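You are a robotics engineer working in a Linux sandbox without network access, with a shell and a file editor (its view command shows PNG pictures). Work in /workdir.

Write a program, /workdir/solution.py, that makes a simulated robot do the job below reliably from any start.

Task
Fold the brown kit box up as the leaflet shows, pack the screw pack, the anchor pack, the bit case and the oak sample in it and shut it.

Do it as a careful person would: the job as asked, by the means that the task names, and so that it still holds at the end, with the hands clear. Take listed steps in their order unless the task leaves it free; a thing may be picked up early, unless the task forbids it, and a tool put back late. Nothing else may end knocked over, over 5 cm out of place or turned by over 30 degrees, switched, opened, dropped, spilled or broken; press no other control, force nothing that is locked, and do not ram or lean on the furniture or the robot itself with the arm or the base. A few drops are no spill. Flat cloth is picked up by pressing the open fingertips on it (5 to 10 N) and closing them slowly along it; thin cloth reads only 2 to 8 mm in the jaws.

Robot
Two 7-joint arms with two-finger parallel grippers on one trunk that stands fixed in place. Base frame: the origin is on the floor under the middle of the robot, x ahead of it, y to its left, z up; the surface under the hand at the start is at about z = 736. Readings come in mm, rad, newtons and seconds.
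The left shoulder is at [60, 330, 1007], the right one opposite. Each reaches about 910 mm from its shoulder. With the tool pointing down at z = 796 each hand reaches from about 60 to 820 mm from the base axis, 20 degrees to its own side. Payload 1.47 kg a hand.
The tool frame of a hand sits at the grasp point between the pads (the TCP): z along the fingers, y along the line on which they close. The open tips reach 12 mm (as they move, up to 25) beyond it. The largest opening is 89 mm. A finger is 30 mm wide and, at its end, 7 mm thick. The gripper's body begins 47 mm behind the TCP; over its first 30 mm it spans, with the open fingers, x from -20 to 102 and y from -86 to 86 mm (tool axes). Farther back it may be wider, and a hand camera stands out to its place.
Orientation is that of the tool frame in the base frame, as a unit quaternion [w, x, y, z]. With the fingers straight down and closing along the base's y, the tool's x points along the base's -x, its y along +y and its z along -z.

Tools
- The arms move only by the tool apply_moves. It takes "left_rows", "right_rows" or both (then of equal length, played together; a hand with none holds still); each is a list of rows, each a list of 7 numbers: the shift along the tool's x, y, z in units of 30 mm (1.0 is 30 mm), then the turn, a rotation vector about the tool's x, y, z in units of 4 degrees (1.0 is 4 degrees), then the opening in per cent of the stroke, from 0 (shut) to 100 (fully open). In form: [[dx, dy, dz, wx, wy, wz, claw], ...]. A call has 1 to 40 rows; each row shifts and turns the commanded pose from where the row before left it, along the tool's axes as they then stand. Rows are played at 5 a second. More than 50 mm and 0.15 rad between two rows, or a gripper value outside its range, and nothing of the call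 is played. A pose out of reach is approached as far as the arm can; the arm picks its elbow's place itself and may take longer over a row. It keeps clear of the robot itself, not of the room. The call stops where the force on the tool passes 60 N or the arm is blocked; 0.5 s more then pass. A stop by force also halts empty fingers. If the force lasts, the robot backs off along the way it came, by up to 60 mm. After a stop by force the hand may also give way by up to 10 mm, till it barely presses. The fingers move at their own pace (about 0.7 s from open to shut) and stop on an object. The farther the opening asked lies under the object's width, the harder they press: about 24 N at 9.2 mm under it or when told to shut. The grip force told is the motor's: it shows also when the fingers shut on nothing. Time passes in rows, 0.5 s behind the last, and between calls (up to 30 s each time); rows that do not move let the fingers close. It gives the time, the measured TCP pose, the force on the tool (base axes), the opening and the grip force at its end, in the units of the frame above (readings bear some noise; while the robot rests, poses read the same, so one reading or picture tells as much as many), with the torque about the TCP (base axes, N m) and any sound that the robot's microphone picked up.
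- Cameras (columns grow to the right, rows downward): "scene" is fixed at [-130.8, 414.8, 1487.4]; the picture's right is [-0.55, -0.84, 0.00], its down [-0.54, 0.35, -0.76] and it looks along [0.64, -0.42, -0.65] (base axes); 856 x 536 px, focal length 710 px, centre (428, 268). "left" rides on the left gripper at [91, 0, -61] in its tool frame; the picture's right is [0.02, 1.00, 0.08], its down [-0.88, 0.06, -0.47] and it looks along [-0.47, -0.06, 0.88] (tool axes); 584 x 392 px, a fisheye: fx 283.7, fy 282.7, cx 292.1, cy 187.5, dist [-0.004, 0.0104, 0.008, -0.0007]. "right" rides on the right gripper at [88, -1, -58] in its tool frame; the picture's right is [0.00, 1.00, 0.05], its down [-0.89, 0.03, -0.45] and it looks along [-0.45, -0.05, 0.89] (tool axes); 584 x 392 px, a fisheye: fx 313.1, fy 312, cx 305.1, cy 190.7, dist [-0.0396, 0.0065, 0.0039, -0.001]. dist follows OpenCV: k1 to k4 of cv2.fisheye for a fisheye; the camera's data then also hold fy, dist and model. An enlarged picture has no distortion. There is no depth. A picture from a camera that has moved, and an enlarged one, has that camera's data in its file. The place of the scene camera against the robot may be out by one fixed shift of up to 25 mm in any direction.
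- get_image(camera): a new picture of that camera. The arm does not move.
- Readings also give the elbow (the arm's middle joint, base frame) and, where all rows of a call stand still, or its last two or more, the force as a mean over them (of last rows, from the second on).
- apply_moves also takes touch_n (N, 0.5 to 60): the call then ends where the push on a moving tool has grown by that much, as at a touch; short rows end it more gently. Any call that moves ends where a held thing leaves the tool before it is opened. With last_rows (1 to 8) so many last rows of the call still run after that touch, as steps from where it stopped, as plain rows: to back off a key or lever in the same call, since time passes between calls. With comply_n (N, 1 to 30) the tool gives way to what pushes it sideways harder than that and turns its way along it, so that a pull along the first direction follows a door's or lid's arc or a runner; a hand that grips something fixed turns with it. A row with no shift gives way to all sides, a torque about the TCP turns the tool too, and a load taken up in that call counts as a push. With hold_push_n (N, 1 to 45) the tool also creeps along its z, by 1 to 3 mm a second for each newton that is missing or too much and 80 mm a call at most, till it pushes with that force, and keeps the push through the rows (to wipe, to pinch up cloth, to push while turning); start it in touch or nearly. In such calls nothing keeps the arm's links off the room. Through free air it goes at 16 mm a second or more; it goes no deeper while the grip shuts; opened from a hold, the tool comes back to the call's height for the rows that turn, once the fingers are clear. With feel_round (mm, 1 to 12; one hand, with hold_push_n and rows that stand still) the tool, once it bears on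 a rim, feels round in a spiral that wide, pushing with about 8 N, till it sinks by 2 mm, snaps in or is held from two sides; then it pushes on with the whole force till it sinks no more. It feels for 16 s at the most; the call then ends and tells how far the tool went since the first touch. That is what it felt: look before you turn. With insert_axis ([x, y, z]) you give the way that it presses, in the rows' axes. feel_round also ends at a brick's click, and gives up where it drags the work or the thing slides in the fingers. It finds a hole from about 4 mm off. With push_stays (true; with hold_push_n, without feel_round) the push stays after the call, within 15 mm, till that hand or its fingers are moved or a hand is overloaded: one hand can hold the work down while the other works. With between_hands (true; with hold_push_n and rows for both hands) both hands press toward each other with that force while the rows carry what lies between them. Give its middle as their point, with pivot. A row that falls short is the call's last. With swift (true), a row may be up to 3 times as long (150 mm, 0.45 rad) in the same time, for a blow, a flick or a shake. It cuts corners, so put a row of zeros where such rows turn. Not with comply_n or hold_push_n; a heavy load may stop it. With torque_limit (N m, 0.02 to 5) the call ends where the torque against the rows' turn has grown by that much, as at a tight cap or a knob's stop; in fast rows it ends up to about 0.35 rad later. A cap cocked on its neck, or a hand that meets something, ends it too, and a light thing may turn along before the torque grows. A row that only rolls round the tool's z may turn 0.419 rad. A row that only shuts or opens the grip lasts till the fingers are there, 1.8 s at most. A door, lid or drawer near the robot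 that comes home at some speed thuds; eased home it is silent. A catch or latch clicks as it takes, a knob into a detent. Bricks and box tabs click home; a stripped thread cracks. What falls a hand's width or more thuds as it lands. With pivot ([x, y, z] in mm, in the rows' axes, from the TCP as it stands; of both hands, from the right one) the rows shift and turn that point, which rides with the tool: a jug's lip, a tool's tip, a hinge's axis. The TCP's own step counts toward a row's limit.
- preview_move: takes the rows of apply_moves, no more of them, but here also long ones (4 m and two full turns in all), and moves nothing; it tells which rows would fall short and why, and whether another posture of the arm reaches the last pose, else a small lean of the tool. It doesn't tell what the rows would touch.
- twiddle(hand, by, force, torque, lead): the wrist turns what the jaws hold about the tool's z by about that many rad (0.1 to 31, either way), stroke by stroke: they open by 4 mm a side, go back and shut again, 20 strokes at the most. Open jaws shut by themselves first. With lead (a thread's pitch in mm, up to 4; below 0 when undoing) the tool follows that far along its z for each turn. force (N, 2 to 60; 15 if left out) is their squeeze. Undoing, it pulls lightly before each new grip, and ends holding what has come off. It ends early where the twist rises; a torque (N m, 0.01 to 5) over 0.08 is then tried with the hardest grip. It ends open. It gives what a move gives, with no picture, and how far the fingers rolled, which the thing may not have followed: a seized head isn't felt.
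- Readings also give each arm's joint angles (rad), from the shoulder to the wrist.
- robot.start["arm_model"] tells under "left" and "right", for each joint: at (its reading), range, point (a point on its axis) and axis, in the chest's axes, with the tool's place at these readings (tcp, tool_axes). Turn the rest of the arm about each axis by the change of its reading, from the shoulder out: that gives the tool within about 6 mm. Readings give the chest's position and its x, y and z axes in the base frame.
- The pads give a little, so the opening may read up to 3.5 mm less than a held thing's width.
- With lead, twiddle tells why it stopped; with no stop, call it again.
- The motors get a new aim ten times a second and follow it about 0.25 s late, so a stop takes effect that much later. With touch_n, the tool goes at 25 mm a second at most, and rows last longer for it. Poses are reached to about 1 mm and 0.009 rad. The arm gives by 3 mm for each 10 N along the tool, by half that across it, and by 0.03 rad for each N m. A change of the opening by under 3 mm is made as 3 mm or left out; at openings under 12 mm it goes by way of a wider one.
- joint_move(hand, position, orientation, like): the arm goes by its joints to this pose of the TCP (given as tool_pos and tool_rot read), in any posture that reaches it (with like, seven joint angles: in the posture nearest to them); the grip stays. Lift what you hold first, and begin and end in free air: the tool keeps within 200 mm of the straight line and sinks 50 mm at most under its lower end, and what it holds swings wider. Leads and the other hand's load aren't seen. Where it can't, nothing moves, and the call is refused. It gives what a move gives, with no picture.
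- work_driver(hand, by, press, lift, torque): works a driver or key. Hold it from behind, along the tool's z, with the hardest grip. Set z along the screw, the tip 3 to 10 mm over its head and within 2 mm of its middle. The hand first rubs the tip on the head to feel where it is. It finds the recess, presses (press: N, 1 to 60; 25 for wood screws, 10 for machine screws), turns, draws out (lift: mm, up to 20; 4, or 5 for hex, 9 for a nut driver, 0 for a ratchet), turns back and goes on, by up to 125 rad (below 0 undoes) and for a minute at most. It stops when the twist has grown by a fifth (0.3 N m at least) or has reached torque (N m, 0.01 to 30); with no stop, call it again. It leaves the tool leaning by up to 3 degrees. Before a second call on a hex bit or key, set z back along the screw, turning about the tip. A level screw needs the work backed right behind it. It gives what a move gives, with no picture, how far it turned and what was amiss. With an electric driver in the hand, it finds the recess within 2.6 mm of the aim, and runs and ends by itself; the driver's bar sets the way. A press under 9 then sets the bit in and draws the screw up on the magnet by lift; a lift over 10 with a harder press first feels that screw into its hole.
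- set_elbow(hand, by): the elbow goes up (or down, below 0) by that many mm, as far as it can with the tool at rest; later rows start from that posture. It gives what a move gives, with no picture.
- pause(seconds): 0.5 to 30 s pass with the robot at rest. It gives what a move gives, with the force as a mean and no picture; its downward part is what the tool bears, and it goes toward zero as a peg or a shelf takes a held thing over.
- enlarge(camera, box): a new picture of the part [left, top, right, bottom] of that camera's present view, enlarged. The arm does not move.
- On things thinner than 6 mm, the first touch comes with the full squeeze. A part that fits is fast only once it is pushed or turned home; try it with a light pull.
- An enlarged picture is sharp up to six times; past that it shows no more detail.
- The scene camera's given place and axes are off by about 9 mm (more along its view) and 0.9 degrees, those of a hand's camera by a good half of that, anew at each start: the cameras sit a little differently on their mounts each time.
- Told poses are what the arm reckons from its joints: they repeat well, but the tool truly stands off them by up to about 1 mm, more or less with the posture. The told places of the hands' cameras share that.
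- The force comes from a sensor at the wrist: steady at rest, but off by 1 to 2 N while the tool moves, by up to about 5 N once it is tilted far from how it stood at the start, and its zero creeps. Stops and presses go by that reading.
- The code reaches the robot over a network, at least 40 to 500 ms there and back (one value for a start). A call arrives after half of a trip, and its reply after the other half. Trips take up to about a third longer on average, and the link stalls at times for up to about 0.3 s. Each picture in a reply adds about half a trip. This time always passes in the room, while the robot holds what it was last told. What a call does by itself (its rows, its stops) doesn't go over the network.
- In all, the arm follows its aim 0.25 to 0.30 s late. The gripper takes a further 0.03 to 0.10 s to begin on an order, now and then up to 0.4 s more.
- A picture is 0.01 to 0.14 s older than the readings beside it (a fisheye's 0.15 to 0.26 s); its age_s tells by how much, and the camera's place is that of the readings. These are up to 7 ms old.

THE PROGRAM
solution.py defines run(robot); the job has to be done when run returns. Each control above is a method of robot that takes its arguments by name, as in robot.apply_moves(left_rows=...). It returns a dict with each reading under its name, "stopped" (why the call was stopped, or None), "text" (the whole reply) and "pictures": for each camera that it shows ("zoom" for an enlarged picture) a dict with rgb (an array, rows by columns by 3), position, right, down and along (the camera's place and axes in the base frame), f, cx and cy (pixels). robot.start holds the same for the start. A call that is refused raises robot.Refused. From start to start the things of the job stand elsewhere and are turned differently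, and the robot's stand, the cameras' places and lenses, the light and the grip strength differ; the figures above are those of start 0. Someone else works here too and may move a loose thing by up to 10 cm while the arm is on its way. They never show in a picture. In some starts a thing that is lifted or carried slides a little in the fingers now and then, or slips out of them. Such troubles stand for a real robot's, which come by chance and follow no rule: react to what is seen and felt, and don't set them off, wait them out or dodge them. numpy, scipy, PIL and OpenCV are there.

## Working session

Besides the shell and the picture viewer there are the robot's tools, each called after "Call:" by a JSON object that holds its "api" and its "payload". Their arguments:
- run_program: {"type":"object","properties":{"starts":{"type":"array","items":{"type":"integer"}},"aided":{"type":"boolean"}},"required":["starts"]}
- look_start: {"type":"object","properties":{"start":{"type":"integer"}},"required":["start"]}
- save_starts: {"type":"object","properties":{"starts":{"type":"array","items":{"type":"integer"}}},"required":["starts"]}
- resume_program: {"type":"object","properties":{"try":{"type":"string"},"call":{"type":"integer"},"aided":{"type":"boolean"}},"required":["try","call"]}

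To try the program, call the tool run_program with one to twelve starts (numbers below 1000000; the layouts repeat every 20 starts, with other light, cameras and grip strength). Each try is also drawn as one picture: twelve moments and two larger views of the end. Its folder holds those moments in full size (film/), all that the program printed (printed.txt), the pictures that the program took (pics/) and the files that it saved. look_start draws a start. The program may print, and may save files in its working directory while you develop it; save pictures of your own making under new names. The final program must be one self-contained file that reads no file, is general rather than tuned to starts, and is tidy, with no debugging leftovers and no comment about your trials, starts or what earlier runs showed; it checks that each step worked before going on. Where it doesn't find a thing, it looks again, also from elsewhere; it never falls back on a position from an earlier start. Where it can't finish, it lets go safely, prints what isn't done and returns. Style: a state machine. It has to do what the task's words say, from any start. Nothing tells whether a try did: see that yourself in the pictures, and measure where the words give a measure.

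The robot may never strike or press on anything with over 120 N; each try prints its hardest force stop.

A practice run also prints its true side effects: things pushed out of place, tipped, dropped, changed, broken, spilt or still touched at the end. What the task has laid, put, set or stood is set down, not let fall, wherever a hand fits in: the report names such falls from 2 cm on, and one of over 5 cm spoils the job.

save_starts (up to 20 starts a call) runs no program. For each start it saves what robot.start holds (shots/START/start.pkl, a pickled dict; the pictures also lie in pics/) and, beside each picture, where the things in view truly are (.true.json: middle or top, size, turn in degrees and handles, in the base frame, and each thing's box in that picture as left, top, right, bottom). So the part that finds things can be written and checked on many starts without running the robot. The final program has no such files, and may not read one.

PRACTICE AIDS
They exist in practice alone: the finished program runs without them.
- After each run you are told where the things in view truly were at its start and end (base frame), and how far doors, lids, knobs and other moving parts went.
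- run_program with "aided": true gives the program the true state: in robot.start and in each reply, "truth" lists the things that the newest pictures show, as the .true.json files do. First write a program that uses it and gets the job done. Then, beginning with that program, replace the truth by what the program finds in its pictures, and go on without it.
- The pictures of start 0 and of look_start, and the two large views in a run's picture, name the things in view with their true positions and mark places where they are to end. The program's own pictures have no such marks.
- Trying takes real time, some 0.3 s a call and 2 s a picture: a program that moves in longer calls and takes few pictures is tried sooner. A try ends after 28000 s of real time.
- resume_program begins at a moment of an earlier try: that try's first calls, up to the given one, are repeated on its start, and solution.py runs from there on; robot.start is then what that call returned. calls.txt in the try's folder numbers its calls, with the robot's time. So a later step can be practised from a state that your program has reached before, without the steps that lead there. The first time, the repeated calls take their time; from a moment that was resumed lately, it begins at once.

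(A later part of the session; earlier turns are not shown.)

```bash
cd /workdir && sed -n 298,428p src/e_job.py
```

```text
            hand.travel(wall.pad(h + 10, 80), wall.pad(h + 10, 5))
            free = hand.force
            hand.move(wall.pad(h - 8, 5), *[wall.on(a, h - 10) for a in (20, 40, 60)], step=10)
        hand.move(wall.on(80, h - 10), *[wall.on(a, h - 12) for a in (95, 110, 122, 132)], step=12)
        hand.move(wall.on(134, h - 12), wait=25)
        resisted = norm(hand.force - free) > 1.2
        hand.move(wall.on(110, h - 10), wall.on(80, h - 10), wall.pad(35, h - 5), wall.pad(35, 80))
        if not resisted:
            raise Trouble('a side wall did not fold')
        self.note({name: 78})
        self.locate(hand)

    def fold_far_side(self):
        self.fold_side(self.far)

    def fold_near_side(self):
        self.fold_side(-self.far)

    def fold_ears(self, hand, angle, wait, rest):
        w, d, h = self.box.size
        end = self.end(hand)

        def behind(s, a, radius=36, z=15):
            along, normal = end * cos(a) - s * X * sin(a), end * sin(a) + s * X * cos(a)
            crease = s * X * (w / 2 + 1) + end * (d / 2 - 3)
            tip = crease + radius * along + normal * (CARD / 2 + np.abs(normal) @ (5, 14, 0)) + Z * (z + 7 * max(0, sin(a)))
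            return tool_at(tip, pointing(end, 10 * (X * normal[0] + end)))

        far_corner = tool_at(self.far * (w / 2 - 10) - Y * (d / 2 + 10) + Z * h, pointing(Y, self.far * 29 + Y * 8))
        far_room = [(self.far[0] * (w / 2 + x), y, 45) for x, y in ((40, d / 2 + 35), (80, -30), (80, -d / 2 - 45))]
        self.drag(Needs([(self.front_hand, far_corner), *[(hand, behind(s, -40, 40, 75)) for s in SIDES]],
                        [*far_room, (0, -d / 2 - 2 * h - 15, 35)]))
        self.hold(self.other(hand))
        ears = [('ear', s, int(end[1])) for s in SIDES]
        for s, ear in zip(SIDES, ears):
            if self.box[ear] < rest:
                hand.move(behind(s, -40, 40, 75), behind(s, -40, 40), step=40)
                hand.move(*[behind(s, a) for a in (*range(-20, 60, 20), *range(60, angle, 15), angle)], step=15, wait=wait)
                hand.move(*[behind(s, a) for a in (110, 85, 60)], behind(s, 60, z=80))
                self.note({ear: rest})
        self.locate(hand)
        overlap = overlap_with([self.look(hand)], self.box)
        self.note({ear: 5 for ear in ears if overlap(self.box.changed({ear: 5})) > overlap(self.box) + 300})
        if min(self.box[ear] for ear in ears) < rest:
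            raise Trouble('an ear did not stay folded in')

    def fold_back_ears(self):
        self.fold_ears(self.back_hand, 162, 15, 88)

    def fold_front_ears(self):
        self.fold_ears(self.front_hand, 154, 0, 82)

    def front_wall(self):
        return Wall(self.front_hand, -Y * self.box['d'] / 2, -Y, self.far)

    def crease_inner_wall(self):
        """Fold the inner wall over the flat front wall once, so that it later rolls without bending that wall."""
        self.hold(self.back_hand)
        hand, wall, h = self.front_hand, self.front_wall(), self.box['h']
        length = 2 * h + 4
        wall.pry(length)
        hand.move(wall.pad(length + 6, 4, 38), wall.pad(length - 14, 4, 38), step=8)
        wall.seize(length, h)
        hand.jaws(8)
        twist = [(30, 15, 0), (20, 35, 0), (14, 55, 0), (10, 75, 1), (8, 92, 3), (8, 108, 5)]
        hand.move(*[wall.pinch((a, fold), (h, beyond), 8) for a, fold, beyond in twist], step=8, wait=5)
        lift = [(15, 85), (30, 65), (45, 52), (60, 45), (75, 40), (92, 35)]
        hand.move(*[wall.pinch(folds, (h, 5), 8) for folds in lift], step=8, wait=15)
        hand.move(*[wall.pinch(folds, (h, 5), 8) for folds in ((75, 45), (60, 50), (47, 50))], step=8)
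        hand.release()
        self.note({'front': 46, 'top': 46})
        self.locate(hand, 'front', 'top')
        if self.box['top'] < 35:
            raise Trouble('the inner wall did not fold')

    def roll_front_wall(self):
        """Bring the front wall up and the inner wall over the ears, with both side walls held upright; then tuck it in."""
        w, d, h = self.box.size
        hand, wall = self.front_hand, self.front_wall()
        wall.crease += self.far * (w / 2 - 70)
        self.let_go()
        self.back_hand.grip_wall(-self.far * w / 2 + Y * 10 + Z * 20, pointing(Y, Y * 25), CARD)
        self.back_hand.push(-Z, 12, wait=4, push_stays=True)
        self.note({('side', -int(self.far[0])): 90})
        self.locate(hand, 'front', 'top')

        def corner(a, fold, span, swing=-15):
            """One fingertip on the inner wall, and the other lower, toward the far side or swung round to the front."""
            way, camera = self.far * cos(swing) - Y * sin(swing), self.far * sin(swing) + Y * cos(swing)
            tip = wall.point((a, fold), (h, h - 14), CARD / 2) + FINGER_WIDTH / 2 * (self.far - camera)
            jaws = span, tip[2] - (h - 10)
            return tool_at(tip, pointing(camera, way * bearing(jaws)), min(100, norm(jaws) / STROKE), -way)

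        def fork(fold, lean, short):
            """One pad on the front wall, and the other's tip on the inner wall, `short` of its free edge."""
            panels = (90, 90, fold - 90), (h, 6, h - 2 - short)
            out, up = chain(*panels, CARD / 2)
            return wall.fork(up + (out - CARD / 2) * sin(lean) / cos(lean), *panels)

        rise = [corner(a, fold, 79) for a, fold in np.linspace((self.box['front'], self.box['top']), (62, 62), 4)]
        hand.travel(tool_at((0, -125, 150), pointing(self.far)),
                    *[Goal(Frame(shift) * rise[0].frame, rise[0].claw) for shift in ((0, -22, 50), (0, -22, 0))])
        hand.move(*rise, step=8)
        goals = [corner(a, fold, 58.5) for a, fold in ((62, 62), (78, 73), (91, 82), (91, 89))]
        goals += [corner(91, 89, span, swing) for span, swing in ((66, 0), (77, 25), (77, 45), (h + 3, 70), (h - 6, 90))]
        goals += [fork(*stage) for stage in ((86, 25, 8), (100, 25, 8), (112, 24, 9), (125, 16, 10),
                                             (140, 7, 12), (150, 7, 13.5), (160, 8, 15))]
        goals += [wall.pad(CARD / 2 + sin(max(0, -lean)) * (h - 12), 14, lean, claw)
                  for lean, claw in ((-6, 32), (-14, 38), (-14, 33), (-10, 24), (-6, 18), (-2, 12), (1, 11))]
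        for goal in goals:
            hand.move(goal, step=6, swing=4)
            if norm(hand.force) > 28:
                raise Trouble('the inner wall jammed')
        hand.jaws(0)
        rolled = hand.grips(WALL_TOP + CARD)
        hand.release()
        if not rolled:
            raise Trouble('the inner wall did not roll down')
        self.note({name: 90 for name in ('front', 'top', 'inner', *[n for s in SIDES for n in (('side', s), ('ear', s, -1))])})

    def lock_tabs(self):
        _, d, h = self.box.size
        hand = self.front_hand
        hand.move(*[tool_at((0, WALL_TOP - d / 2, h + z), pointing(self.far)) for z in (35, 12)])
        if not hand.touch(20):
            raise Trouble('the top of the front wall was not felt')
        hand.push(-Z, 22, wait=6)
        hand.move(*hand.shifted(Z * 45))
        if self.link.clicks < 2:
            raise Trouble('the tabs did not click into their slots')
```

```bash
cd /workdir && cat src/d_robot.py src/z_run.py; cat dev/hook.py
```

```text
# ---------------------------------------------------------------- moving

STROKE, FINGER_WIDTH = 0.888, 30
WRIST_TO_TCP, WRIST_OFFSET, ARM_LENGTH, ARM_FOLDED = 247, 76, 649, 180
CRUISE_HEIGHT, CRUISE_REACH = 245, 600
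FREE_AIR = {'step': 40, 'swing': 8, 'elbow': 60}

Goal = namedtuple('Goal', 'frame claw', defaults=(None, None))


def tip_length(opening):
    """How far the fingertips reach beyond the TCP at this opening."""
    return 25.3 - 0.00266 * (opening - 19) ** 2


def pointing(camera, lean=(0, 0)):
    """Tool axes: fingers down, the camera on the given side, the wrist leaning along `lean` by its length."""
    side, lean = unit(vec(*camera)), vec(*lean)
    axes = np.column_stack([side, np.cross(side, Z), -Z])
    return turn(np.cross(Z, lean), norm(lean)) @ axes if norm(lean) > 1e-6 else axes


def tool_at(tip, axes, claw=0, pad=None):
    """The goal with the point between the fingertips at `tip`, or else the end of the pad on the side `pad`."""
    origin = vec(*tip) - axes[:, 2] * tip_length(claw * STROKE)
    if pad is not None:
        origin -= axes[:, 1] * np.sign(axes[:, 1] @ pad) * claw * STROKE / 2
    return Goal(Frame(origin, axes), claw)


SHUT_FINGERS = np.array([(x, y * (4.5 + 0.06 * z), -z) for x in (-15, 15) for y in SIDES for z in range(44)])


def against(crease, along, normal, axes, radius, length):
    """The goal with the shut fingers against the back of a panel of this length, their tip `radius` from its crease."""
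    a, b = (SHUT_FINGERS @ axes.T @ np.column_stack([along, normal])).T
    tips = SHUT_FINGERS[:, 2] == 0
    shift = radius - a[tips][np.argmax(b[tips])]
    return tool_at(crease + along * shift - normal * (b[a + shift < length].max() + CARD / 2), axes)


class Link:
    """The robot's controls, its newest readings and the cameras' mounts."""

    def __init__(self, robot):
        self.robot = robot
        self.readings = dict(robot.start)
        self.mounts = {camera: np.zeros(6) for camera in ('left', 'right', 'scene')}
        self.clicks = 0

    def call(self, control, **arguments):
        try:
            reply = getattr(self.robot, control)(**arguments)
        except self.robot.Refused as refusal:
            raise Trouble(f'the robot refused a move ({refusal})')
        self.readings.update(reply)
        self.clicks += sum(line.count('click') for line in reply['text'].split('\n') if line.startswith('heard'))
        return reply

    def look(self, camera):
        return View(camera, self.call('get_image', camera=camera)['pictures'][camera], self.mounts[camera])

    def move(self, paths, step=20, swing=7, wait=0, elbow=150, **options):
        """Take each hand through its goals, in step with the other.  Tells whether a touch ended the move.

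        Long turns are made in parts, and an elbow that has swung aside by more than `elbow` is raised after each."""
        rows, stages = {hand: [] for hand in paths}, []
        now = {hand: Goal(hand.pose, hand.claw) for hand in paths}
        for stage, goals in enumerate(zip(*paths.values())):
            goals = {hand: Goal(goal.frame or now[hand].frame, now[hand].claw if goal.claw is None else goal.claw)
                     for hand, goal in zip(paths, goals)}
            changes = {hand: now[hand].frame.inverse() * goals[hand].frame for hand in paths}
            turns = {hand: Rotation.from_matrix(changes[hand].axes).as_rotvec() for hand in paths}
            count = int(max(max(norm(changes[hand].origin) / step, np.degrees(norm(turns[hand])) / swing)
                            for hand in paths)) + 1
            for hand in paths:
                for i in range(count):
                    shift = changes[hand].origin @ cv2.Rodrigues(turns[hand] * i / count)[0] / count
                    claw = np.interp(i + 1, (0, count), (now[hand].claw, goals[hand].claw))
                    rows[hand].append([*shift / 30, *np.degrees(turns[hand]) / count / 4, np.clip(claw, 0, 100)])
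            stages += [stage] * count
            now = goals
        stages += [max(stages, default=0)] * wait
        rows = {hand: np.array(rows[hand] + [[0] * 6 + [now[hand].claw]] * wait, float) for hand in paths}

        turning = 4 * np.max([np.linalg.norm(rows[hand][:, 3:6], axis=1) for hand in paths], axis=0)
        first = 0
        while first < len(stages):
            end = first + min(40, int(np.sum(np.cumsum(turning[first:]) < 48)))
            reply = self.call('apply_moves', **{f'{hand.name}_rows': rows[hand][first:end].tolist() for hand in paths}, **options)
            stop, row = reply['stopped'], re.search(r'stopped in row (\d+)', reply['text'])
            first = min(end, first + int(row[1])) if stop and row else end
            for hand in paths:
                hand.claw = float(rows[hand][first - 1, 6])
            if 'left the tool' in reply['text']:
                rest = {hand: goals[stages[first - 1]:] for hand, goals in paths.items()}
                return self.move(rest, step, swing, wait, elbow, **options)
            if stop and 'as was asked' in stop:
                return True
            if stop:
                raise Trouble(f'a move was stopped ({stop})')
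            for hand in paths:
                hand.raise_elbow(np.inf if options else elbow)
        for hand in paths:
            miss = norm(hand.pose.origin - now[hand].frame.origin)
            if 'hold_push_n' not in options and miss > 16 + 0.5 * norm(hand.force):
                raise Trouble(f'the {hand.name} hand fell {miss:.0f} mm short')
        return False


class Hand:
    """One arm.  Its goals and directions are given in the frame that `site` returns."""

    def __init__(self, link, name, site):
        self.link, self.name, self.site = link, name, site
        self.side = 1 if name == 'left' else -1
        self.shoulder = vec(60, 330 * self.side, 1007)
        self.claw = float(np.clip(self.width / STROKE, 0, 100))

    @property
    def pose(self):
        w, *xyz = self.link.readings[f'{self.name}_tool_rot']
        return Frame(self.link.readings[f'{self.name}_tool_pos'], Rotation.from_quat([*xyz, w]).as_matrix())

    @property
    def here(self):
        return self.site().inverse() * self.pose

    @property
    def width(self):
        return self.link.readings[f'{self.name}_gripper_width']

    @property
    def force(self):
        return np.asarray(self.link.readings[f'{self.name}_force']) @ self.site().axes

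    def tip(self, pad=None):
        return self.here.origin - tool_at((0, 0, 0), self.here.axes, self.width / STROKE, pad).frame.origin

    def shifted(self, *shifts):
        return [Goal(Frame(self.here.origin + vec(*shift), self.here.axes)) for shift in shifts]

    def placed(self, goals):
        return [Goal(goal.frame and self.site() * goal.frame, goal.claw) for goal in goals]

    def move(self, *goals, **options):
        return self.link.move({self: self.placed(goals)}, **options)

    def jaws(self, claw):
        self.move(Goal(claw=claw))

    def grips(self, thickness):
        return self.claw == 0 and abs(self.width - thickness) < 0.5 * thickness

    def grip_wall(self, tip, axes, thickness):
        """Take hold of an upright wall from above, unless it is held already."""
        if not self.grips(thickness):
            self.travel(tool_at(tip + Z * 95, axes, 65))
            self.move(tool_at(tip, axes, 65), Goal(claw=20), step=25)
            self.jaws(0)
        if not self.grips(thickness):
            raise Trouble('a wall of the box was not gripped')

    def draw_back(self, by):
        self.move(*self.shifted(-by * self.here.axes[:, 2]), step=25)

    def release(self, by=24):
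        """Open the fingers a little and draw them back."""
        self.jaws(min(100, (self.width + by) / STROKE))
        self.draw_back(70)

    def touch(self, depth, step=3, force=3):
        """Go down by `depth` at most; tells whether something was met."""
        return self.move(*self.shifted(-Z * depth), step=step, touch_n=force)

    def push(self, direction, force, *goals, **options):
        self.move(*goals, hold_push_n=force, insert_axis=(direction @ self.here.axes).tolist(), **options)

    @property
    def elbow_swing(self):
        """How far the elbow is from the upright plane through the shoulder and the wrist."""
        arm = self.pose.out(-Z * WRIST_TO_TCP) - self.shoulder
        return (self.link.readings[f'{self.name}_elbow'] - self.shoulder) @ unit(np.cross(Z, arm))

    def raise_elbow(self, limit):
        for _ in range(2):
            if abs(self.elbow_swing) > limit:
                self.link.call('set_elbow', hand=self.name, by=150)

    def travel(self, *goals, wait=0):
        self.move(*goals, wait=wait, **FREE_AIR)

    def wrist_turn(self, pose):
        """How far the camera is turned from pointing away from the shoulder, at a pose in the room."""
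        return wrap(bearing(pose.axes[:, 0]) - bearing(pose.out(-Z * WRIST_TO_TCP) - self.shoulder))

    def cruise(self, goal):
        """Travel to a goal by way of a height that clears the open lid, turning the wrist within its range."""
        def over(pose):
            arm = (pose.origin - self.shoulder) * (1, 1, 0)
            place = self.shoulder + arm * min(1, CRUISE_REACH / norm(arm))
            return Frame((*place[:2], max(pose.origin[2], self.site().origin[2] + CRUISE_HEIGHT)), pose.axes)

        first, last = over(self.pose), over(self.site() * goal.frame)
        middle = (first.origin + last.origin) / 2
        camera = bearing(middle - self.shoulder) + (self.wrist_turn(first) + self.wrist_turn(last)) / 2
        way = first, Frame(middle, pointing((cos(camera), sin(camera)))), last
        self.travel(*[Goal(self.site().inverse() * pose) for pose in way], goal, wait=2)

    def jump(self, pose):
        """Go to a pose in the room by the joints, ending with the elbow up."""
        heading = bearing(pose.origin - pose.axes[:, 2] * WRIST_TO_TCP - self.shoulder)
        *xyz, w = Rotation.from_matrix(pose.axes).as_quat().tolist()
        posture = [-np.radians(heading), 0.2, 0, 1.5, 0, 1.2, np.radians(self.wrist_turn(pose))]
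        self.link.call('joint_move', hand=self.name, position=pose.origin.tolist(), orientation=[w, *xyz],
                       like=[float(angle) for angle in posture])

    def reach_left(self, tcp, fingers):
        """How much more the arm could stretch or fold, with the TCP at these places and the fingers along these ways."""
        arm = tcp - fingers * WRIST_TO_TCP - self.shoulder
        along = np.sum(arm * fingers, axis=-1)
        across = np.linalg.norm(np.cross(arm, fingers), axis=-1)
        cramped = np.hypot(across, along) - ARM_FOLDED - 60 * (fingers[..., 2] > -cos(28))
        return np.minimum(ARM_LENGTH - np.hypot(across - WRIST_OFFSET, along), cramped)


# What a step asks of the box's place: (hand, goal) to be reached, (x, y, radius) to be clear, (x, y, radius) of table.
Needs = namedtuple('Needs', 'reach clear table', defaults=((), (), ()))


def choose_place(box, table, needs):
    """The box, slid to the nearest place on the table that meets the needs; the same box if it may stay."""
    straight = 180 * round(box['yaw'] / 180)
    yaws = [box['yaw'], *np.arange(straight - 15, straight + 16, 3)]
    now = np.array([box['x'], box['y'], box['yaw']])
    places = np.array([(box['x'] + x, box['y'] + y, yaw)
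                       for x in range(-200, 121, 10) for y in range(-150, 151, 15) for yaw in yaws])

    def carried(points, places):
        points, c, s = np.asarray(points, float), cos(places[:, 2:]), sin(places[:, 2:])
        return np.dstack([places[:, :1] + c * points[:, 0] - s * points[:, 1],
                          places[:, 1:2] + s * points[:, 0] + c * points[:, 1], 0 * c + points[:, 2]])

    def lack(amounts):
        return np.maximum(amounts, 0).max(axis=1) ** 2

    rim = box.frame.into(box.rim())
    rim = np.unique(np.round(rim[rim[:, 2] < 25] / 5), axis=0) * 5
    travel = np.hypot(*(places[:, :2] - now[:2]).T) + 3 * np.abs(places[:, 2] - now[2])
    cost = 3 * (travel > 0) + travel / 100 + ((places[:, 2] - straight) / 7) ** 2 + ((places[:, 1] + 60 * cos(straight)) / 120) ** 2
    for share in (0.35, 0.7, 1):
        cost += lack(10 * share - table.clearance(carried(rim, now + share * (places - now)))) / 20
    floor = [(s * box['w'] / 2, e * box['d'] / 2, -15) for s in SIDES for e in SIDES]
    for discs, room in ((needs.clear, table.clearance), ([*needs.table, *floor], table.margin)):
        if discs:
            cost += lack(np.array(discs)[:, 2] - room(carried(discs, places))) / 25
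    for hand, goal in needs.reach:
        tcp, tips = (carried([goal.frame.out(Z * z)], places) for z in (0, 1))
        cost += lack(25 - hand.reach_left(tcp + Z * box['z'], tips - tcp)) / 25
    best = np.argmin(cost)
    return box.changed(dict(zip(('x', 'y', 'yaw'), places[best]))) if travel[best] > 0 else box


def crowding(pose, opening, points):
    """How deep any of the points lies in the room that the fingers, the gripper's body and its camera need."""
    fingers = opening / 2 + 14
    low, high = np.array([((-15, -fingers, -40), (-45, -86, -260), (0, -30, -120)),
                          ((15, fingers, 14), (45, 86, -40), (125, 30, -40))])
    local = pose.into(points)[:, None]
    return max(0, np.minimum(local - low, high - local).min(axis=2).max() + 10)


# The hand's pose in a thing's frame before and after the pads have turned the thing square, and the opening to come with.
Grip = namedtuple('Grip', 'stance squared opening')


def choose_grip(hand, thing, clearance, obstacles):
    """How to take hold of a thing: from above, square and across its middle, as far as reach and room allow."""
    length, width = thing['length'], thing['width']
    # A hold: its frame on the thing with y along the jaws, the thing's size across them, and how awkward it is.
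    holds = [(Frame(X * shift * length), width, 44 * abs(shift)) for shift in (0, 0.3, -0.3, 0.45, -0.45)]
    holds.append((Frame(axes=turn(Z, 90)), length, 13))
    skews = 0, -12, 12, -23, 23, -33, 33, -45, 45
    best = np.inf, None
    for (hold, across, awkward), skew, spare in product(holds, skews, (26, 16, 7)):
        opening = (across + FINGER_WIDTH * abs(sin(skew))) / cos(skew) + spare
        jaws = hold * Frame(axes=turn(Z, skew))
        tips = [(x, s * (opening / 2 + y), 0) for x, y, s in product((-15, 0, 15), (0, 8), SIDES)]
        cramped = max(0, 3 - clearance((thing.frame * jaws).out(tips)))
        for lean, along in product((0, 15, 25, 33, 40, 48), (X, -X)):
            cost = (5 * cramped + (26 - spare) / 5 + awkward * (1 + abs(skew) / 20) + abs(skew) / 3
                    + 10 * (lean > 0) + lean / 10)
            if opening > 100 * STROKE or cost >= best[0]:
                break
            grip = tool_at(Z * (6 + 9 * sin(lean)), pointing(along, -along * lean), across / STROKE).frame
            poses = [thing.frame * jaws * grip * Frame(-Z * back) for back in (0, 50, 100)]
            cost += 3 * max(0, *[15 - hand.reach_left(pose.origin, pose.axes[:, 2]) for pose in poses])
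            cost += max(crowding(pose, wide, obstacles) for pose, wide in zip(poses, (opening, 88, 88))) / 2
            cost += np.interp(abs(hand.wrist_turn(poses[0])), (0, 140, 170), (0, 3, 100))
            if cost < best[0]:
                best = cost, Grip(jaws * grip, hold * grip, opening)
    return best[1]


def choose_spot(hand, table, obstacles):
    """A place on the table, near the hand, where it has room to set a thing down and to grip it from above."""
    spots = table.grid.points[::8, ::8]
    cost = (np.maximum(85 - table.clearance(spots), 0) + np.maximum(70 - table.margin(spots), 0)
            + np.maximum(np.linalg.norm((spots - hand.shoulder)[..., :2], axis=2) - 650, 0)
            + np.linalg.norm((spots - hand.pose.origin)[..., :2], axis=2) / 10)
    cost += np.maximum(140 - np.linalg.norm(spots[..., None, :2] - obstacles[:, :2], axis=3).min(axis=2), 0)
    return spots.reshape(-1, 3)[np.argmin(cost)]


    def withdraw(self):
        """Set down what is carried, let go of the box and lift both hands clear."""
        if self.load and self.load.held():
            with suppress(Trouble):
                self.set_aside()
        self.load = self.holder = None
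        for hand in self.hands:
            with suppress(Trouble):
                if hand.claw < 15 and hand.width > CARD / 2:
                    hand.release()
                hand.move(*hand.shifted(Z * max(0, 130 - hand.tip()[2])), step=25)


STATES = [
    (Job.survey, 'finding the box'),
    (Job.fold_far_side, 'folding the far side wall'),
    (Job.fold_near_side, 'folding the near side wall'),
    (Job.fold_back_ears, 'folding the back ears'),
    (Job.fold_front_ears, 'folding the front ears'),
    (Job.crease_inner_wall, 'creasing the inner wall'),
    (Job.roll_front_wall, 'rolling the front wall'),
    (Job.lock_tabs, 'locking the tabs'),
    (Job.raise_back_wall, 'raising the back wall'),
    (Job.fold_wings, "folding the lid's wings"),
    (Job.fold_flap, "folding the lid's flap"),
    *[(partial(Job.pack, name=name), f'packing the {name}') for name in THINGS],
    (Job.shut_lid, 'shutting the lid'),
]
ATTEMPTS = 4


def run(robot):
    job, state, failures = Job(robot), 0, Counter()
    while state < len(STATES):
        try:
            STATES[state][0](job)
            state += 1
        except Trouble as trouble:
            failures[state] += 1
            job.withdraw()
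            if failures[state] == ATTEMPTS:
                print(f'Stopped, because {trouble}. Not done: {", ".join(words for _, words in STATES[state:])}.')
                return


# ======== DEV HOOK
import sys as _sys, pickle as _pickle, base64 as _b64, zlib as _zlib, traceback as _tb
np.set_printoptions(precision=1, suppress=True, linewidth=250)
_log = open('log.txt', 'w'); _T = {}; _S = dict(n=0, ang={}, job=None)
def LOG(*a): _log.write(re.sub(r'\[ ','[',re.sub(' +', ' ', ' '.join(str(x) for x in a))) + '\n'); _log.flush()
def _short(n): return n if n == 'lid' else ''.join(w[0] for w in n.split())
def _err():
    job, b = _S['job'], _T.get('box')
    if not (job and job.box and b): return ''
    return f"E{job.box.frame.into([*b['centre'][:2], b['foot_top_z'][0]]).round().astype(int)}{wrap(b['yaw'] - job.box['yaw']):.0f}" + (f" t{b['tilt']}" if b['tilt'] else '')
_call = Link.call
def _logged(self, control, **kw):
    try: r = _call(self, control, **kw)
    finally: _S['n'] += 1
    for t in r.get('truth') or []: _T[t['name'].replace('brown kit box', '').strip() or 'box'] = t
    ang = {_short(n): round(t['now']) for n, t in _T.items() if 'now' in t}
    ch = ' '.join(f'{n}={a}' for n, a in sorted(ang.items()) if abs(a - _S['ang'].get(n, 0)) > 1)
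    _S['ang'].update({n: a for n, a in ang.items() if abs(a - _S['ang'].get(n, 0)) > 1})
    f = _sys._getframe(1); who = []
    while f:
        if f.f_code.co_name not in ('move', 'push', 'touch', 'jaws', 'together', 'travel', '_moved', 'raise_elbow', '<dictcomp>', '<listcomp>', 'look'): who.append(f'{f.f_code.co_name}:{f.f_lineno - f.f_code.co_firstlineno}')
        f = f.f_back
    job = _S['job']; txt = ''
    for h in job.hands:
        if h.name + '_rows' in kw: txt += f" {'F' if h is job.front_hand else 'B'} {h.tip()} f{h.force.round().astype(int)} w{h.width:.0f}" + (f' el{h.elbow_swing * -h.side:.0f}' if abs(h.elbow_swing) > 45 else '')
    if control == 'set_elbow': txt = 'elbow ' + ' '.join(f'{h.elbow_swing * -h.side:.0f}' for h in job.hands)
    rem = [l for l in r['text'].split('\n') if not l.startswith(('time_s', 'left_', 'right_', 'chest', 'left joints', 'right joints', 'stops so far')) and 'as was asked' not in l and 'left the tool' not in l] if control == 'apply_moves' else []
    th = ''
    for n in THINGS:
        if n in _T and job.box:
            t = _T[n]; key = (*t['centre'], t['yaw'], t['tilt'])
            if np.abs(np.subtract(key, _S.get(n, key))).max() > 2: th += f" {n[:3]}{job.box.frame.into(t['centre']).round().astype(int)}{wrap(t['yaw'] - job.box['yaw'], 180):.0f}/{t['tilt']}"; _S[n] = key
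            _S.setdefault(n, key)
    LOG(_S['n'], who[0], txt or control, ch, _err(), th, ('REM ' + ' '.join(rem)[:150].replace('; the commanded pose is now the measured one', '')) if rem else '')
    return r
Link.call = _logged
_move = Link.move; _S['poses'] = []
def _moved(self, paths, *a, **k):
    job = _S['job']
    if job.box: _S['poses'] += [(_S['state'], h is job.front_hand, g.origin, g.axes) for h, gs in paths.items() for g in [job.box.frame.inverse() * g.frame for g in gs if g.frame]]
    return _move(self, paths, *a, **k)
Link.move = _moved
_fit = fit
def fit(shape, views, doubts, searches, mounts=()):
    o = _fit(shape, views, doubts, searches, mounts)
    if isinstance(shape, Box):
        LOG(f'  fit share {o[1]:.2f} sp {max(o[2]["x"], o[2]["y"]):.2f} at', np.array([o[0][k] for k in ('x', 'y', 'yaw')]), ' '.join(f"{k if isinstance(k, str) else k[0][0] + ''.join('+-'[i < 0] for i in k[1:])}={o[0][k]:.0f}" for k in doubts if k not in ('x', 'y', 'yaw')))
        _pickle.dump((shape.values, o[0].values, doubts, [(v.camera, v.lens, v.mount) for v in views], _T), open(f'fit{_S["n"]:03d}.pkl', 'wb'))
    return o
_note = Bench.note_things
def _noted(self, views, fallen=None):
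    if fallen: _pickle.dump((self.box.values, fallen, [(v.camera, v.lens, v.mount) for v in views], _T), open(f'inbox{_S["n"]:03d}.pkl', 'wb'))
    seen = _note(self, views, fallen); out = []
    for n, x in seen.items():
        t = _T.get(n)
        out.append(f'{n[:3]} {x["length"]:.0f}x{x["width"]:.0f} c{x["clarity"]:.1f} ' + (f'e{x.frame.into(t["centre"])[:2].round().astype(int)}{wrap(t["yaw"] - x["yaw"], 180):.0f}' if t else f'at{x.frame.origin[:2].round()}'))
    LOG('  seen', '; '.join(out)); return seen
Bench.note_things = _noted
def _save(job, i):
    d = {k: v for k, v in job.__dict__.items() if k not in ('link', 'hands', 'front_hand', 'back_hand', 'holder', 'box', 'table', 'things', 'packed', 'load')}; d['_packed'] = {n: x.values for n, x in job.packed.items()}
    t = job.table and {k: v.astype(np.float16) for k, v in job.table.__dict__.items() if k in ('clearances', 'margins')}
    _pickle.dump((d, job.box and job.box.values, t, {n: x.values for n, x in job.things.items()}, job.link.mounts, job.link.clicks, job.front_hand.name, job.holder and job.holder.name, [h.claw for h in job.hands], _S['n']), open(f'state_{i}.pkl', 'wb'))
def _load(job, blob):
    d, box, t, things, mounts, job.link.clicks, front, holder, claws, _S['n'] = _pickle.loads(_zlib.decompress(_b64.b64decode(blob)))
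    job.__dict__.update(d); job.box = Box(box); job.link.mounts = mounts; job.things = {n: Thing(n, v) for n, v in things.items()}
    job.table = TableMap.__new__(TableMap); job.table.__dict__.update({k: v.astype(np.float32) for k, v in t.items()}, grid=TopView((100, -650), (1000, 800), box['z'], 4), things=job.things); job.packed = {n: Thing(n, v) for n, v in job.__dict__.pop('_packed', {}).items()}
    H = {h.name: h for h in job.hands}; job.front_hand = H[front]; job.back_hand = [h for h in job.hands if h.name != front][0]; job.holder = H.get(holder)
    for h, c in zip(job.hands, claws): h.claw = c
class _Halt(Exception): pass
_Job_init = Job.__init__
def _init(self, robot):
    if 'left_tool_pos' not in robot.start: robot.start.update(robot.pause(seconds=0.5))
    _Job_init(self, robot); _S['job'] = self
    if _OPT.get('blob'): _load(self, _OPT['blob'])
Job.__init__ = _init
def _wrap(fn):
    if not hasattr(fn, '__name__'): fn.__name__ = 'pack_' + fn.keywords['name'].split()[0]
    def state(job):
        name = fn.__name__
        if _OPT.get('first') and not _S.get('began') and name != _OPT['first']: return
        _S['began'] = True; _S['state'] = name
        _S[name] = _S.get(name, 0) + 1; _save(job, name + (str(_S[name]) if _S[name] > 1 else '')); LOG(f'== {name} call {_S["n"]} t {job.link.readings["time_s"]:.0f}', _err(), ' '.join(f'{n}={a}' for n, a in sorted(_S['ang'].items())))
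        if name == _OPT.get('stop'): raise _Halt
        try: return fn(job)
        except Trouble as t:
            LOG('!! TROUBLE', name, t)
            if not _OPT.get('retry'):
                for c in ('left', 'right'): job.link.look(c)
                raise _Halt
            raise
    state.__name__ = fn.__name__
    return state
STATES = [(_wrap(s[0]), *s[1:]) for s in STATES]
_rng = None
if _OPT.get('drop'):
    _check = Load.check
    def _dropping(self):
        n, hand = self.thing.name, self.hand
        if norm(hand.tip()[:2]) < 8 and hand.tip()[2] > 120 and 'dropped' + n not in _S and self.held():
            _S['dropped' + n] = 1
            if _rng.random() < 0.5:
                b = _S['job'].box; p = vec(_rng.uniform(-1, 1) * (b['w'] / 2 - 55), _rng.uniform(-1, 1) * (b['d'] / 2 - 50), 150); LOG('  DROP', n, p)
                hand.move(tool_at(p, turn(Z, _rng.uniform(-35, 35)) @ hand.here.axes), wait=2); hand.jaws(90); hand.jaws(0)
        _check(self)
    Load.check = _dropping
def _scramble(robot):
    global choose_place, choose_grip
    job = Job(robot); _S['state'] = 'scr'; job.survey(); real = choose_place, choose_grip; b = job.box
    for _ in range(300):
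        t = b.changed(dict(x=np.clip(b['x'] + _rng.uniform(-35, 35), 405, 635), y=b['y'] + _rng.uniform(-70, 70), yaw=180 * round(b['yaw'] / 180) + _rng.choice([-1, 1]) * _rng.uniform(12, 40)))
        ends = t.frame.out([(0, -200, 0), (0, 330, 0)])
        if sample(job.table.clearances, job.table.grid.cell([t.rim()])).min() > 15 and all(280 < norm((e - h.shoulder)[:2]) < 715 for e, h in zip(ends, (job.front_hand, job.back_hand))): break
    else: t = b
    def hull(box):
        r = box.frame.into(box.rim()); c = box.frame.out((r.min(0) + r.max(0)) / 2)
        return Thing('', dict(x=c[0], y=c[1], yaw=box['yaw'], length=np.ptp(r[:, 0]), width=np.ptp(r[:, 1])))
    hulls = [hull(b.changed({k: b[k] + s * (t[k] - b[k]) for k in ('x', 'y', 'yaw')})) for s in (0, .5, 1)]; far = _rng.choice(list(THINGS))
    for n in THINGS:
        if n != far and n in job.things and min(h.gap(job.things[n].rim()).min() for h in hulls) > 10: continue
        job.pick(n)
        if not job.load.plain(): job.set_aside(); job.pick(n)
        hand, thing = job.load[:2]; now = job.load.thing_now()
        for i in range(20000):
            x = thing.changed(dict(x=_rng.uniform(320, 920), y=t['y'] + hand.side * _rng.uniform(230, 520), yaw=now['yaw'] - np.sign(hand.wrist_turn(hand.pose)) * _rng.uniform(0, 180)))
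            r = norm((x.frame.origin - hand.shoulder)[:2])
            if (770 < r < 850 if n == far and i < 10000 else r < 690) and min(h.gap(x.rim()).min() for h in hulls) > 10 and job.table.clearance([x.rim()]).min() > 30 and job.table.margin([x.rim()]).min() > (-40 if n == far else 25): break
        LOG('  SCR', n, x.frame.origin, round(x['yaw']), round(r))
        def put(x):
            place = job.site().inverse() * x.frame; hand.cruise(Goal(Frame(Z * 50) * place * job.load.grip)); job.things[n] = job.lower(place)
        if r > 700:
            g = choose_grip(hand, x, lambda p: 99, job.table.fences()); spot = choose_spot(hand, job.table, np.array([hand.shoulder + (k, j, 0) for k in range(0, 460, 50) for j in range(-400, 401, 50)] + list(b.rim())))
            put(x.changed(dict(x=spot[0], y=spot[1], yaw=x['yaw'] + wrap(bearing(g.stance.axes[:, 1]) - bearing(g.squared.axes[:, 1])))))
            job.things[n] = job.things[n].changed({'yaw': x['yaw'] + wrap(bearing(g.stance.axes[:, 1]) - bearing(g.squared.axes[:, 1]))})
            choose_grip = lambda h, th, *a: Grip(*[(Frame(axes=turn(Z, 180)) if abs(wrap(th['yaw'] - x['yaw'])) > 90 else Frame()) * g.squared] * 2, 88)
            job.pick(n); choose_grip = real[1]; now = job.load.thing_now(); x = x.changed({'yaw': now['yaw']})
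        put(x)
    for h in job.hands: job.park(h)
    job.locate(job.front_hand); todo = [t]
    choose_place = lambda box, *a: todo.pop() if todo else box
    job.drag(None); choose_place = real[0]; LOG('  SCR box', job.box.frame.origin, job.box['yaw'])
    for h in job.hands: job.park(h)
_run = run
def run(robot):
    global _rng
    _rng = np.random.default_rng(int(abs(np.sum(robot.start.get('left_tool_pos', 1))) * 10))
    try:
        if _OPT.get('scr'):
            try: _scramble(robot)
            except Trouble as t: LOG('!! SCRAMBLE', t); raise _Halt
        _run(robot)
    except _Halt: pass
    except Exception: LOG('!! CRASH', _tb.format_exc())
    _pickle.dump(_S['poses'], open('poses.pkl', 'wb'))
    if _S['job']: _save(_S['job'], 'end'); LOG(f'== END call {_S["n"]} t {_S["job"].link.readings["time_s"]:.0f}', _err(), ' '.join(f'{n}={a}' for n, a in sorted(_S['ang'].items())))
```

```bash
cd /workdir && for s in 314 317; do echo ==== $s; grep -nE 'seen|!!|SCR|close_in|search' runs/074_start$s/log.txt | cut -c1-190 | tail -42; done
```

```text
==== 314
24: seen scr 80x51 c0.9 e[-1 1]0; bit 106x28 c0.8 e[-1 3]1; oak 70x45 c0.4 e[2 -1]0
30: seen scr 78x51 c0.9 e[-1 0]0; bit 107x26 c0.5 e[-2 -9]1
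31:26 close_in:16 B [150.8 332.8 67. ] f[0 0 0] w89 E[0 0 1]-1 
33: seen scr 78x50 c0.9 e[-1 -1]-1
34:28 close_in:19 B [151.5 333.6 61.9] f[0 0 0] w77 E[0 0 1]-1 
35:29 close_in:20 B [151.2 332.8 12. ] f[0 0 0] w77 E[0 0 1]-1 
36:30 close_in:22 B [151.1 332.8 6. ] f[0 0 0] w50 E[0 0 1]-1 
38: SCR screw pack [702.6 -219.9 738.2] -123 652
54: seen scr 79x51 c0.8 e[-2 1]-1; anc 63x42 c0.7 e[3 0]0; oak 71x44 c0.8 e[3 0]0; bit 108x28 c0.6 e[0 3]-1
60: seen 
67: seen scr 79x51 c0.8 e[-2 1]-1; oak 71x44 c0.8 e[3 0]0; anc 63x41 c0.7 e[3 1]-1; bit 106x28 c0.6 e[0 2]-1
72: seen 
80: seen scr 80x50 c0.8 e[-2 1]0; bit 107x28 c0.7 e[-1 3]-1; anc 63x41 c0.7 e[3 0]1; oak 71x44 c0.7 e[3 1]1
85: seen 
91: seen scr 79x51 c0.8 e[-2 1]0; bit 108x28 c0.6 e[0 3]-2; anc 63x42 c0.7 e[3 0]1; oak 72x44 c0.5 e[3 0]0
98: seen 
105: seen scr 79x51 c0.8 e[-2 1]-1; anc 64x42 c0.7 e[2 0]1; bit 107x28 c0.6 e[0 3]-1; oak 72x44 c0.7 e[2 0]-1
110: seen 
111:!! SCRAMBLE the anchor pack could not be gripped
==== 317
728: seen bit 110x28 c0.6 e[2 -2]2; oak 70x44 c0.6 e[0 0]0
734: seen oak 70x45 c0.8 e[1 -1]0; anc 68x45 c0.4 e[0 1]0
741: seen anc 67x44 c0.9 e[2 2]0
742:637 close_in:16 F [79.4 -633.2 67.3] f[0 -1 0] w88 E[1 2 -1]-0 
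744: seen 
751: seen bit 110x28 c0.6 e[2 -2]2; oak 70x44 c0.6 e[0 0]-2
757: seen oak 70x44 c0.8 e[1 -1]0; anc 68x44 c0.4 e[1 0]-2
764: seen anc 67x44 c0.8 e[1 2]0
765:656 close_in:16 F [79.6 -634.2 67.3] f[0 -1 0] w89 E[1 2 -1]-0 
767: seen 
774: seen bit 110x28 c0.7 e[2 -2]2; oak 70x44 c0.7 e[1 0]-1
780: seen oak 70x44 c0.8 e[1 -1]-1; anc 68x45 c0.4 e[0 1]0
787: seen anc 67x44 c0.9 e[2 2]0
788:675 close_in:16 F [79.6 -634. 67.2] f[0 -1 0] w89 E[1 2 -1]-0 
790: seen 
791:!! TROUBLE pack_anchor the anchor pack could not be gripped
801: seen bit 110x28 c0.7 e[1 -2]1; oak 70x44 c0.7 e[0 0]-1
808: seen oak 70x44 c0.7 e[1 -1]-1; anc 67x45 c0.4 e[0 0]0
815: seen anc 67x44 c0.8 e[1 2]0
816:697 close_in:16 F [79.4 -634.5 66.7] f[0 -1 0] w89 E[1 2 -1]-0 
818: seen 
825: seen bit 110x28 c0.7 e[-2 1]0; oak 70x44 c0.7 e[0 0]-2
830: seen oak 69x44 c0.7 e[1 -1]-1; anc 68x45 c0.4 e[0 0]-1
837: seen anc 67x44 c0.9 e[2 2]-1
838:715 close_in:16 F [78.8 -632.9 66.8] f[0 -1 0] w89 E[1 2 -1]-0 
840: seen 
847: seen bit 110x28 c0.7 e[1 -2]1; oak 70x44 c0.7 e[0 0]0
853: seen oak 70x44 c0.7 e[1 0]0; anc 68x45 c0.4 e[0 0]0
860: seen anc 67x44 c0.8 e[1 1]-1
861:734 close_in:16 F [80.5 -633.5 66.6] f[0 -1 -1] w89 E[1 2 -1]-0 
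863: seen 
871: seen bit 110x28 c0.6 e[2 -2]3; oak 71x44 c0.7 e[1 0]0
878: seen oak 69x44 c0.8 e[1 -1]-1; anc 68x45 c0.4 e[0 1]0
885: seen anc 67x44 c0.8 e[2 2]-1
886:755 close_in:16 F [78.9 -633.7 66.8] f[0 -1 0] w88 E[1 2 -1]-0 
888: seen 
895: seen bit 110x28 c0.6 e[2 -2]2; oak 70x44 c0.7 e[0 -1]-1
902: seen oak 70x45 c0.8 e[1 -1]0; anc 68x45 c0.4 e[0 0]0
909: seen anc 67x44 c0.8 e[2 2]-1
910:775 close_in:16 F [79.4 -632.9 66.9] f[0 -1 0] w89 E[1 2 -1]-0 
912: seen 
913:!! TROUBLE pack_anchor the anchor pack could not be gripped
```

```bash
cd /workdir && sed -n '/^class TopView/,$p' src/c_vision.py; sed -n '/^THINGS/,$p' src/b_model.py
```

```text
class TopView:
    """A level grid in the room, on which pictures are laid out as seen from above."""

    def __init__(self, low, high, z, pitch):
        self.low, self.pitch = np.array(low, float), pitch
        x, y = np.meshgrid(*[np.arange(a, b, pitch) for a, b in zip(low, high)])
        self.points = np.dstack([x, y, np.full(x.shape, z)])

    def lay(self, view, image):
        """The image on the grid, and where the view has a clear sight of the grid."""
        pixels = view.project(self.points)
        return sample(image, pixels), view.shows(pixels) & (sample(view.light, pixels) > DARK)

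    def cell(self, points):
        return (np.asarray(points)[..., :2] - self.low) / self.pitch

    def place(self, cells):
        return np.asarray(cells) * self.pitch + self.low

    def cover(self, outlines):
        mask = np.zeros(self.points.shape[:2], np.uint8)
        for corners in outlines:
            cv2.fillPoly(mask, [np.round(self.cell(corners)).astype(np.int32)], 1)
        return mask

    def tint(self, view, box):
        """How each cell's hue (red over green, green over blue) differs from the table's, and where that is seen."""
        hues, seen = self.lay(view, cv2.blur(-np.diff(view.log, axis=2), (3, 3)))
        seen &= self.lay(view, grow(view.cover(box.faces()), 3))[0] == 0
        middle = np.clip(view.frame.origin[0], 540, 720), 50
        likely = seen & np.all(np.abs(self.points[..., :2] - middle) < (130, 520), axis=2)
        if likely.sum() < 200:
            return hues, seen & False
        table, nearness = hues[likely], np.linalg.norm(self.points[likely] - view.frame.origin, axis=1) ** -3
        usual = np.percentile(table, 40, axis=0, weights=nearness, method='inverted_cdf')
        for _ in range(4):
            usual = np.average(table, axis=0, weights=nearness * (np.exp(-np.sum((table - usual) ** 2, axis=1) / 0.005) + 1e-9))
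        return hues - usual, seen


TYPICAL_SIZE = {'w': 210.0, 'd': 155.0, 'h': 49.0}


def spot_blank(views, table_z):
    """A first guess of where the flat blank lies: where its shape is warm in hue and its surroundings are cold."""
    grid = TopView((-50, -700), (1050, 800), table_z, 5)
    total, count = 0, 1e-6
    for view in views:
        warmth, seen = grid.lay(view, view.tone(Box.hue))
        if seen.sum() > 500:
            cold, warm = np.percentile(warmth[seen], (10, 96))
            total, count = total + seen * (np.clip((warmth - cold) / max(warm - cold, 0.2), 0, 1) - 0.5), count + seen
    picture = (total / count).astype(np.float32)
    around = TopView((-400, -400), (401, 401), table_z, grid.pitch)
    best = -np.inf, None
    for yaw in range(0, 360, 3):
        box = Box({**TYPICAL_SIZE, 'yaw': yaw, 'z': table_z})
        shape = around.cover(box.faces())
        pattern = 2.0 * shape - grow(shape, 4) - 0.7 * grow(shape, -5)
        _, score, _, cell = cv2.minMaxLoc(cv2.filter2D(picture, -1, pattern, borderType=cv2.BORDER_CONSTANT))
        if score > best[0]:
            best = score, box.changed(dict(zip('xy', grid.place(cell))))
    return best[1]


def edge_pair(view, frame, size, span):
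    """The two edges of a block's top that cross this frame's x about `size` apart: their middle, distance and clarity."""
    marks = np.arange(-size / 2 - 28, size / 2 + 29)
    pixels = view.project(frame.out(np.dstack(np.meshgrid(marks, np.arange(-span / 2, span / 2, 2), Thing.thickness))))
    strip = cv2.blur(sample(view.log, pixels), (1, 2))
    steps = np.linalg.norm(np.gradient(strip, axis=1), axis=2) * view.shows(pixels)
    ridges = np.percentile(cv2.morphologyEx(steps, cv2.MORPH_TOPHAT, np.ones((1, 7))), 30, axis=0)
    clarity = ridges / (ridges + 0.015)
    # A side that faces the camera shows its foot as well.
    x, _, z = frame.into(view.frame.origin)
    feet = np.interp(marks + (x - marks) * Thing.thickness / z, marks, clarity)
    low, high = [clarity + 0.3 * np.minimum(feet, clarity) * (way * (x - marks) > 0) for way in (-1, 1)]
    scores = low[:, None] + high - 20 * ((marks - marks[:, None]) / size - 1) ** 2
    first, last = np.unravel_index(np.argmax(scores), scores.shape)
    return (marks[first] + marks[last]) / 2, marks[last] - marks[first], scores.max(), min(clarity[[first, last]])


def fit_block(thing, view):
    """The thing, shifted, sized and turned to the clearest edges near it, with their `clarity`."""
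    length, width = THINGS[thing.name][:2]
    for turns in (np.arange(-90, 90, 3), np.arange(-3, 4)):
        best = -np.inf, None
        for yaw in thing['yaw'] + turns:
            frame = thing.changed({'yaw': yaw}).frame
            ends = edge_pair(view, frame, length, 0.7 * width)
            sides = edge_pair(view, frame * Frame(axes=turn(Z, 90)), width, 0.8 * length)
            middle, size, scores, clarity = zip(ends, sides)
            if sum(scores) > best[0]:
                best = sum(scores), (*frame.out(vec(*middle))[:2], yaw, *size, min(clarity))
        thing = thing.changed(dict(zip(('x', 'y', 'yaw', 'length', 'width', 'clarity'), best[1])))
    return thing


def credible(things, view):
    """Those of the things that have clear edges and their own `hue` in the view."""
    clear = [thing.changed({'hue': view.hue_of(thing)}) for thing in things if thing['clarity'] > 0.35]
    return [thing for thing in clear if abs(wrap(thing['hue'] - THINGS[thing.name].hue)) < 25]


def spot_in_box(view, box, name):
    """What looks like this thing on the floor of the box in this view."""
    spots = np.array(list(product(np.linspace(-0.35, 0.35, 5), np.linspace(-0.3, 0.3, 4), [1]))) * (box['w'], box['d'], CARD)
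    found = [fit_block(Thing(name, zip('xyz', spot)), view) for spot in box.frame.out(spots)]
    return credible([thing for thing in found if box.contains(thing)], view)


def spot_on_table(view, box, name):
    """What looks like this thing on the table in this view."""
    length, width, _, (low, high) = THINGS[name]
    grid = TopView((200, -700), (1000, 800), box['z'] + 12, 4)
    usual = Thing(name, {'z': box['z'], 'length': length, 'width': width})
    tint, seen = grid.tint(view, box)
    gloss = tint * (seen & (np.linalg.norm(tint, axis=2) < 0.2))[..., None]
    tint -= np.dstack([cv2.medianBlur(np.uint8(part * 500 + 128), 31) - 128.0 for part in np.moveaxis(gloss, 2, 0)]) / 500
    strength = np.linalg.norm(tint, axis=2)
    like = (np.degrees(np.arctan2(tint[..., 1], tint[..., 0])) - low) % 360 < high - low
    light = np.clip(grid.lay(view, view.rgb[..., 1])[0], 0, 255).astype(np.uint8)
    white = light > 1.15 * cv2.medianBlur(light, 31)
    own = seen * np.where(like, np.minimum(strength / 0.2, 1), -np.minimum(strength / 0.4, 1))
    own = np.where(seen & white & (strength < 0.45), np.maximum(own, 0.5), own).astype(np.float32)
    bare = (seen & (strength < 0.09) & ~white).astype(np.float32)

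    around, yaws = TopView((-84, -84), (85, 85), 0, grid.pitch), range(0, 180, 10)
    scores = []
    for yaw in yaws:
        inside = around.cover(usual.changed({'yaw': yaw}).faces())
        ring = grow(inside, 5) - grow(inside, 1)
        filled, clear = cv2.filter2D(own, -1, inside / inside.sum()), cv2.filter2D(bare, -1, ring / ring.sum())
        scores.append((filled + clear / 3) * (filled > 0.3) * (clear > 0.42))
    scores, found = np.array(scores), []
    for _ in range(4):
        index, row, column = np.unravel_index(np.argmax(scores), scores.shape)
        if scores[index, row, column] <= 0:
            break
        thing = usual.changed({**dict(zip('xy', grid.place((column, row)))), 'yaw': yaws[index]})
        scores *= 1 - grow(grid.cover(thing.faces()), 3)
        thing = fit_block(thing, view)
        inside = grid.cover(thing.faces())
        ring = grow(inside, 5) > grow(inside, 1)
        if own[inside > 0].sum() > 0.25 * inside.sum() and bare[ring].mean() > 0.42:
            found.append(thing)
    return credible(found, view)


class TableMap:
    """Where the table is and what stands on it.  `things` is the caller's own record, and may change."""

    def __init__(self, views, box, things):
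        self.grid = grid = TopView((100, -650), (1000, 800), box['z'], 4)
        self.things = things
        bare, count = 0, 0
        for view in views:
            tint, seen = grid.tint(view, box)
            bare, count = bare + (seen & (np.linalg.norm(cv2.blur(tint, (3, 3)), axis=2) < 0.06)), count + seen
        bare = grow(grow(bare > 0.3 * count, -2), 2)
        _, labels, stats, middles = cv2.connectedComponentsWithStats(grow(bare, -4))
        large = [i for i in range(1, len(stats)) if stats[i, cv2.CC_STAT_AREA] > 600 and grid.place(middles[i])[0] > 400]
        top = np.zeros_like(bare)
        if large:
            cv2.fillConvexPoly(top, cv2.convexHull(cv2.findNonZero(grow(np.isin(labels, large), 5))), 1)
        loose = grow(grid.cover(box.faces()), 3) | grow(grid.cover([thing.faces()[0] for thing in things.values()]), 5)
        free = grow(grow(bare | loose | (grow(top, -6) == 0) & (grid.points[..., 0] < 550), 3), -2)

        def depth(mask):
            return cv2.distanceTransform(mask, cv2.DIST_L2, 5) * grid.pitch

        self.clearances, self.margins = depth(free) - depth(1 - free), depth(top) - depth(1 - top)

    def clearance(self, points):
        """How far the points are from anything on the table except the box."""
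        gaps = [thing.gap(points) - 3 for thing in self.things.values()]
        return np.min([sample(self.clearances, self.grid.cell(points)), *gaps], axis=0)

    def margin(self, points):
        """How far inside the table's edge the points lie."""
        return sample(self.margins, self.grid.cell(points))

    def fences(self):
        """Points over the outline of whatever stands on the table and is not part of the job."""
        outline = self.grid.points[(-16 < self.clearances) & (self.clearances < -10)][::3]
        for thing in self.things.values():
            outline = outline[thing.gap(outline) > 20]
        return np.vstack([outline + Z * z for z in (30, 90, 150)])


THINGS = {
    'screw pack': Looks(78, 50, 54, (30, 110)),
    'anchor pack': Looks(66, 44, 210, (150, 265)),
    'bit case': Looks(112, 28, 3, (-15, 30)),
    'oak sample': Looks(70, 44, 35, (30, 110)),
}


class Thing(Shape):
    """One of the things to pack: a block at x, y, z with its length along yaw."""
    thickness = 18.0

    def __init__(self, name, values):
        super().__init__(values)
        self.name = name

    @property
    def size(self):
        return self['length'], self['width'], self.thickness

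    def distance(self, other):
        return norm(self.frame.origin - other.frame.origin)

    def misfit(self, known):
        """How unlike its name this sighting is, and how far from where that thing is known to lie."""
        looks = THINGS[self.name]
        hue, size = wrap(self['hue'] - looks.hue), self['length'] + self['width'] - looks.length - looks.width
        return abs(hue) / 10 + abs(size) / 8 + self.distance(known.get(self.name, self)) / 50 - 4 * self['clarity']

    def panels(self):
        half = vec(*self.size) / 2
        return {self.name: (self.frame, half * [(1, 1, 1), (-1, 1, 1), (-1, -1, 1), (1, -1, 1)])}
```

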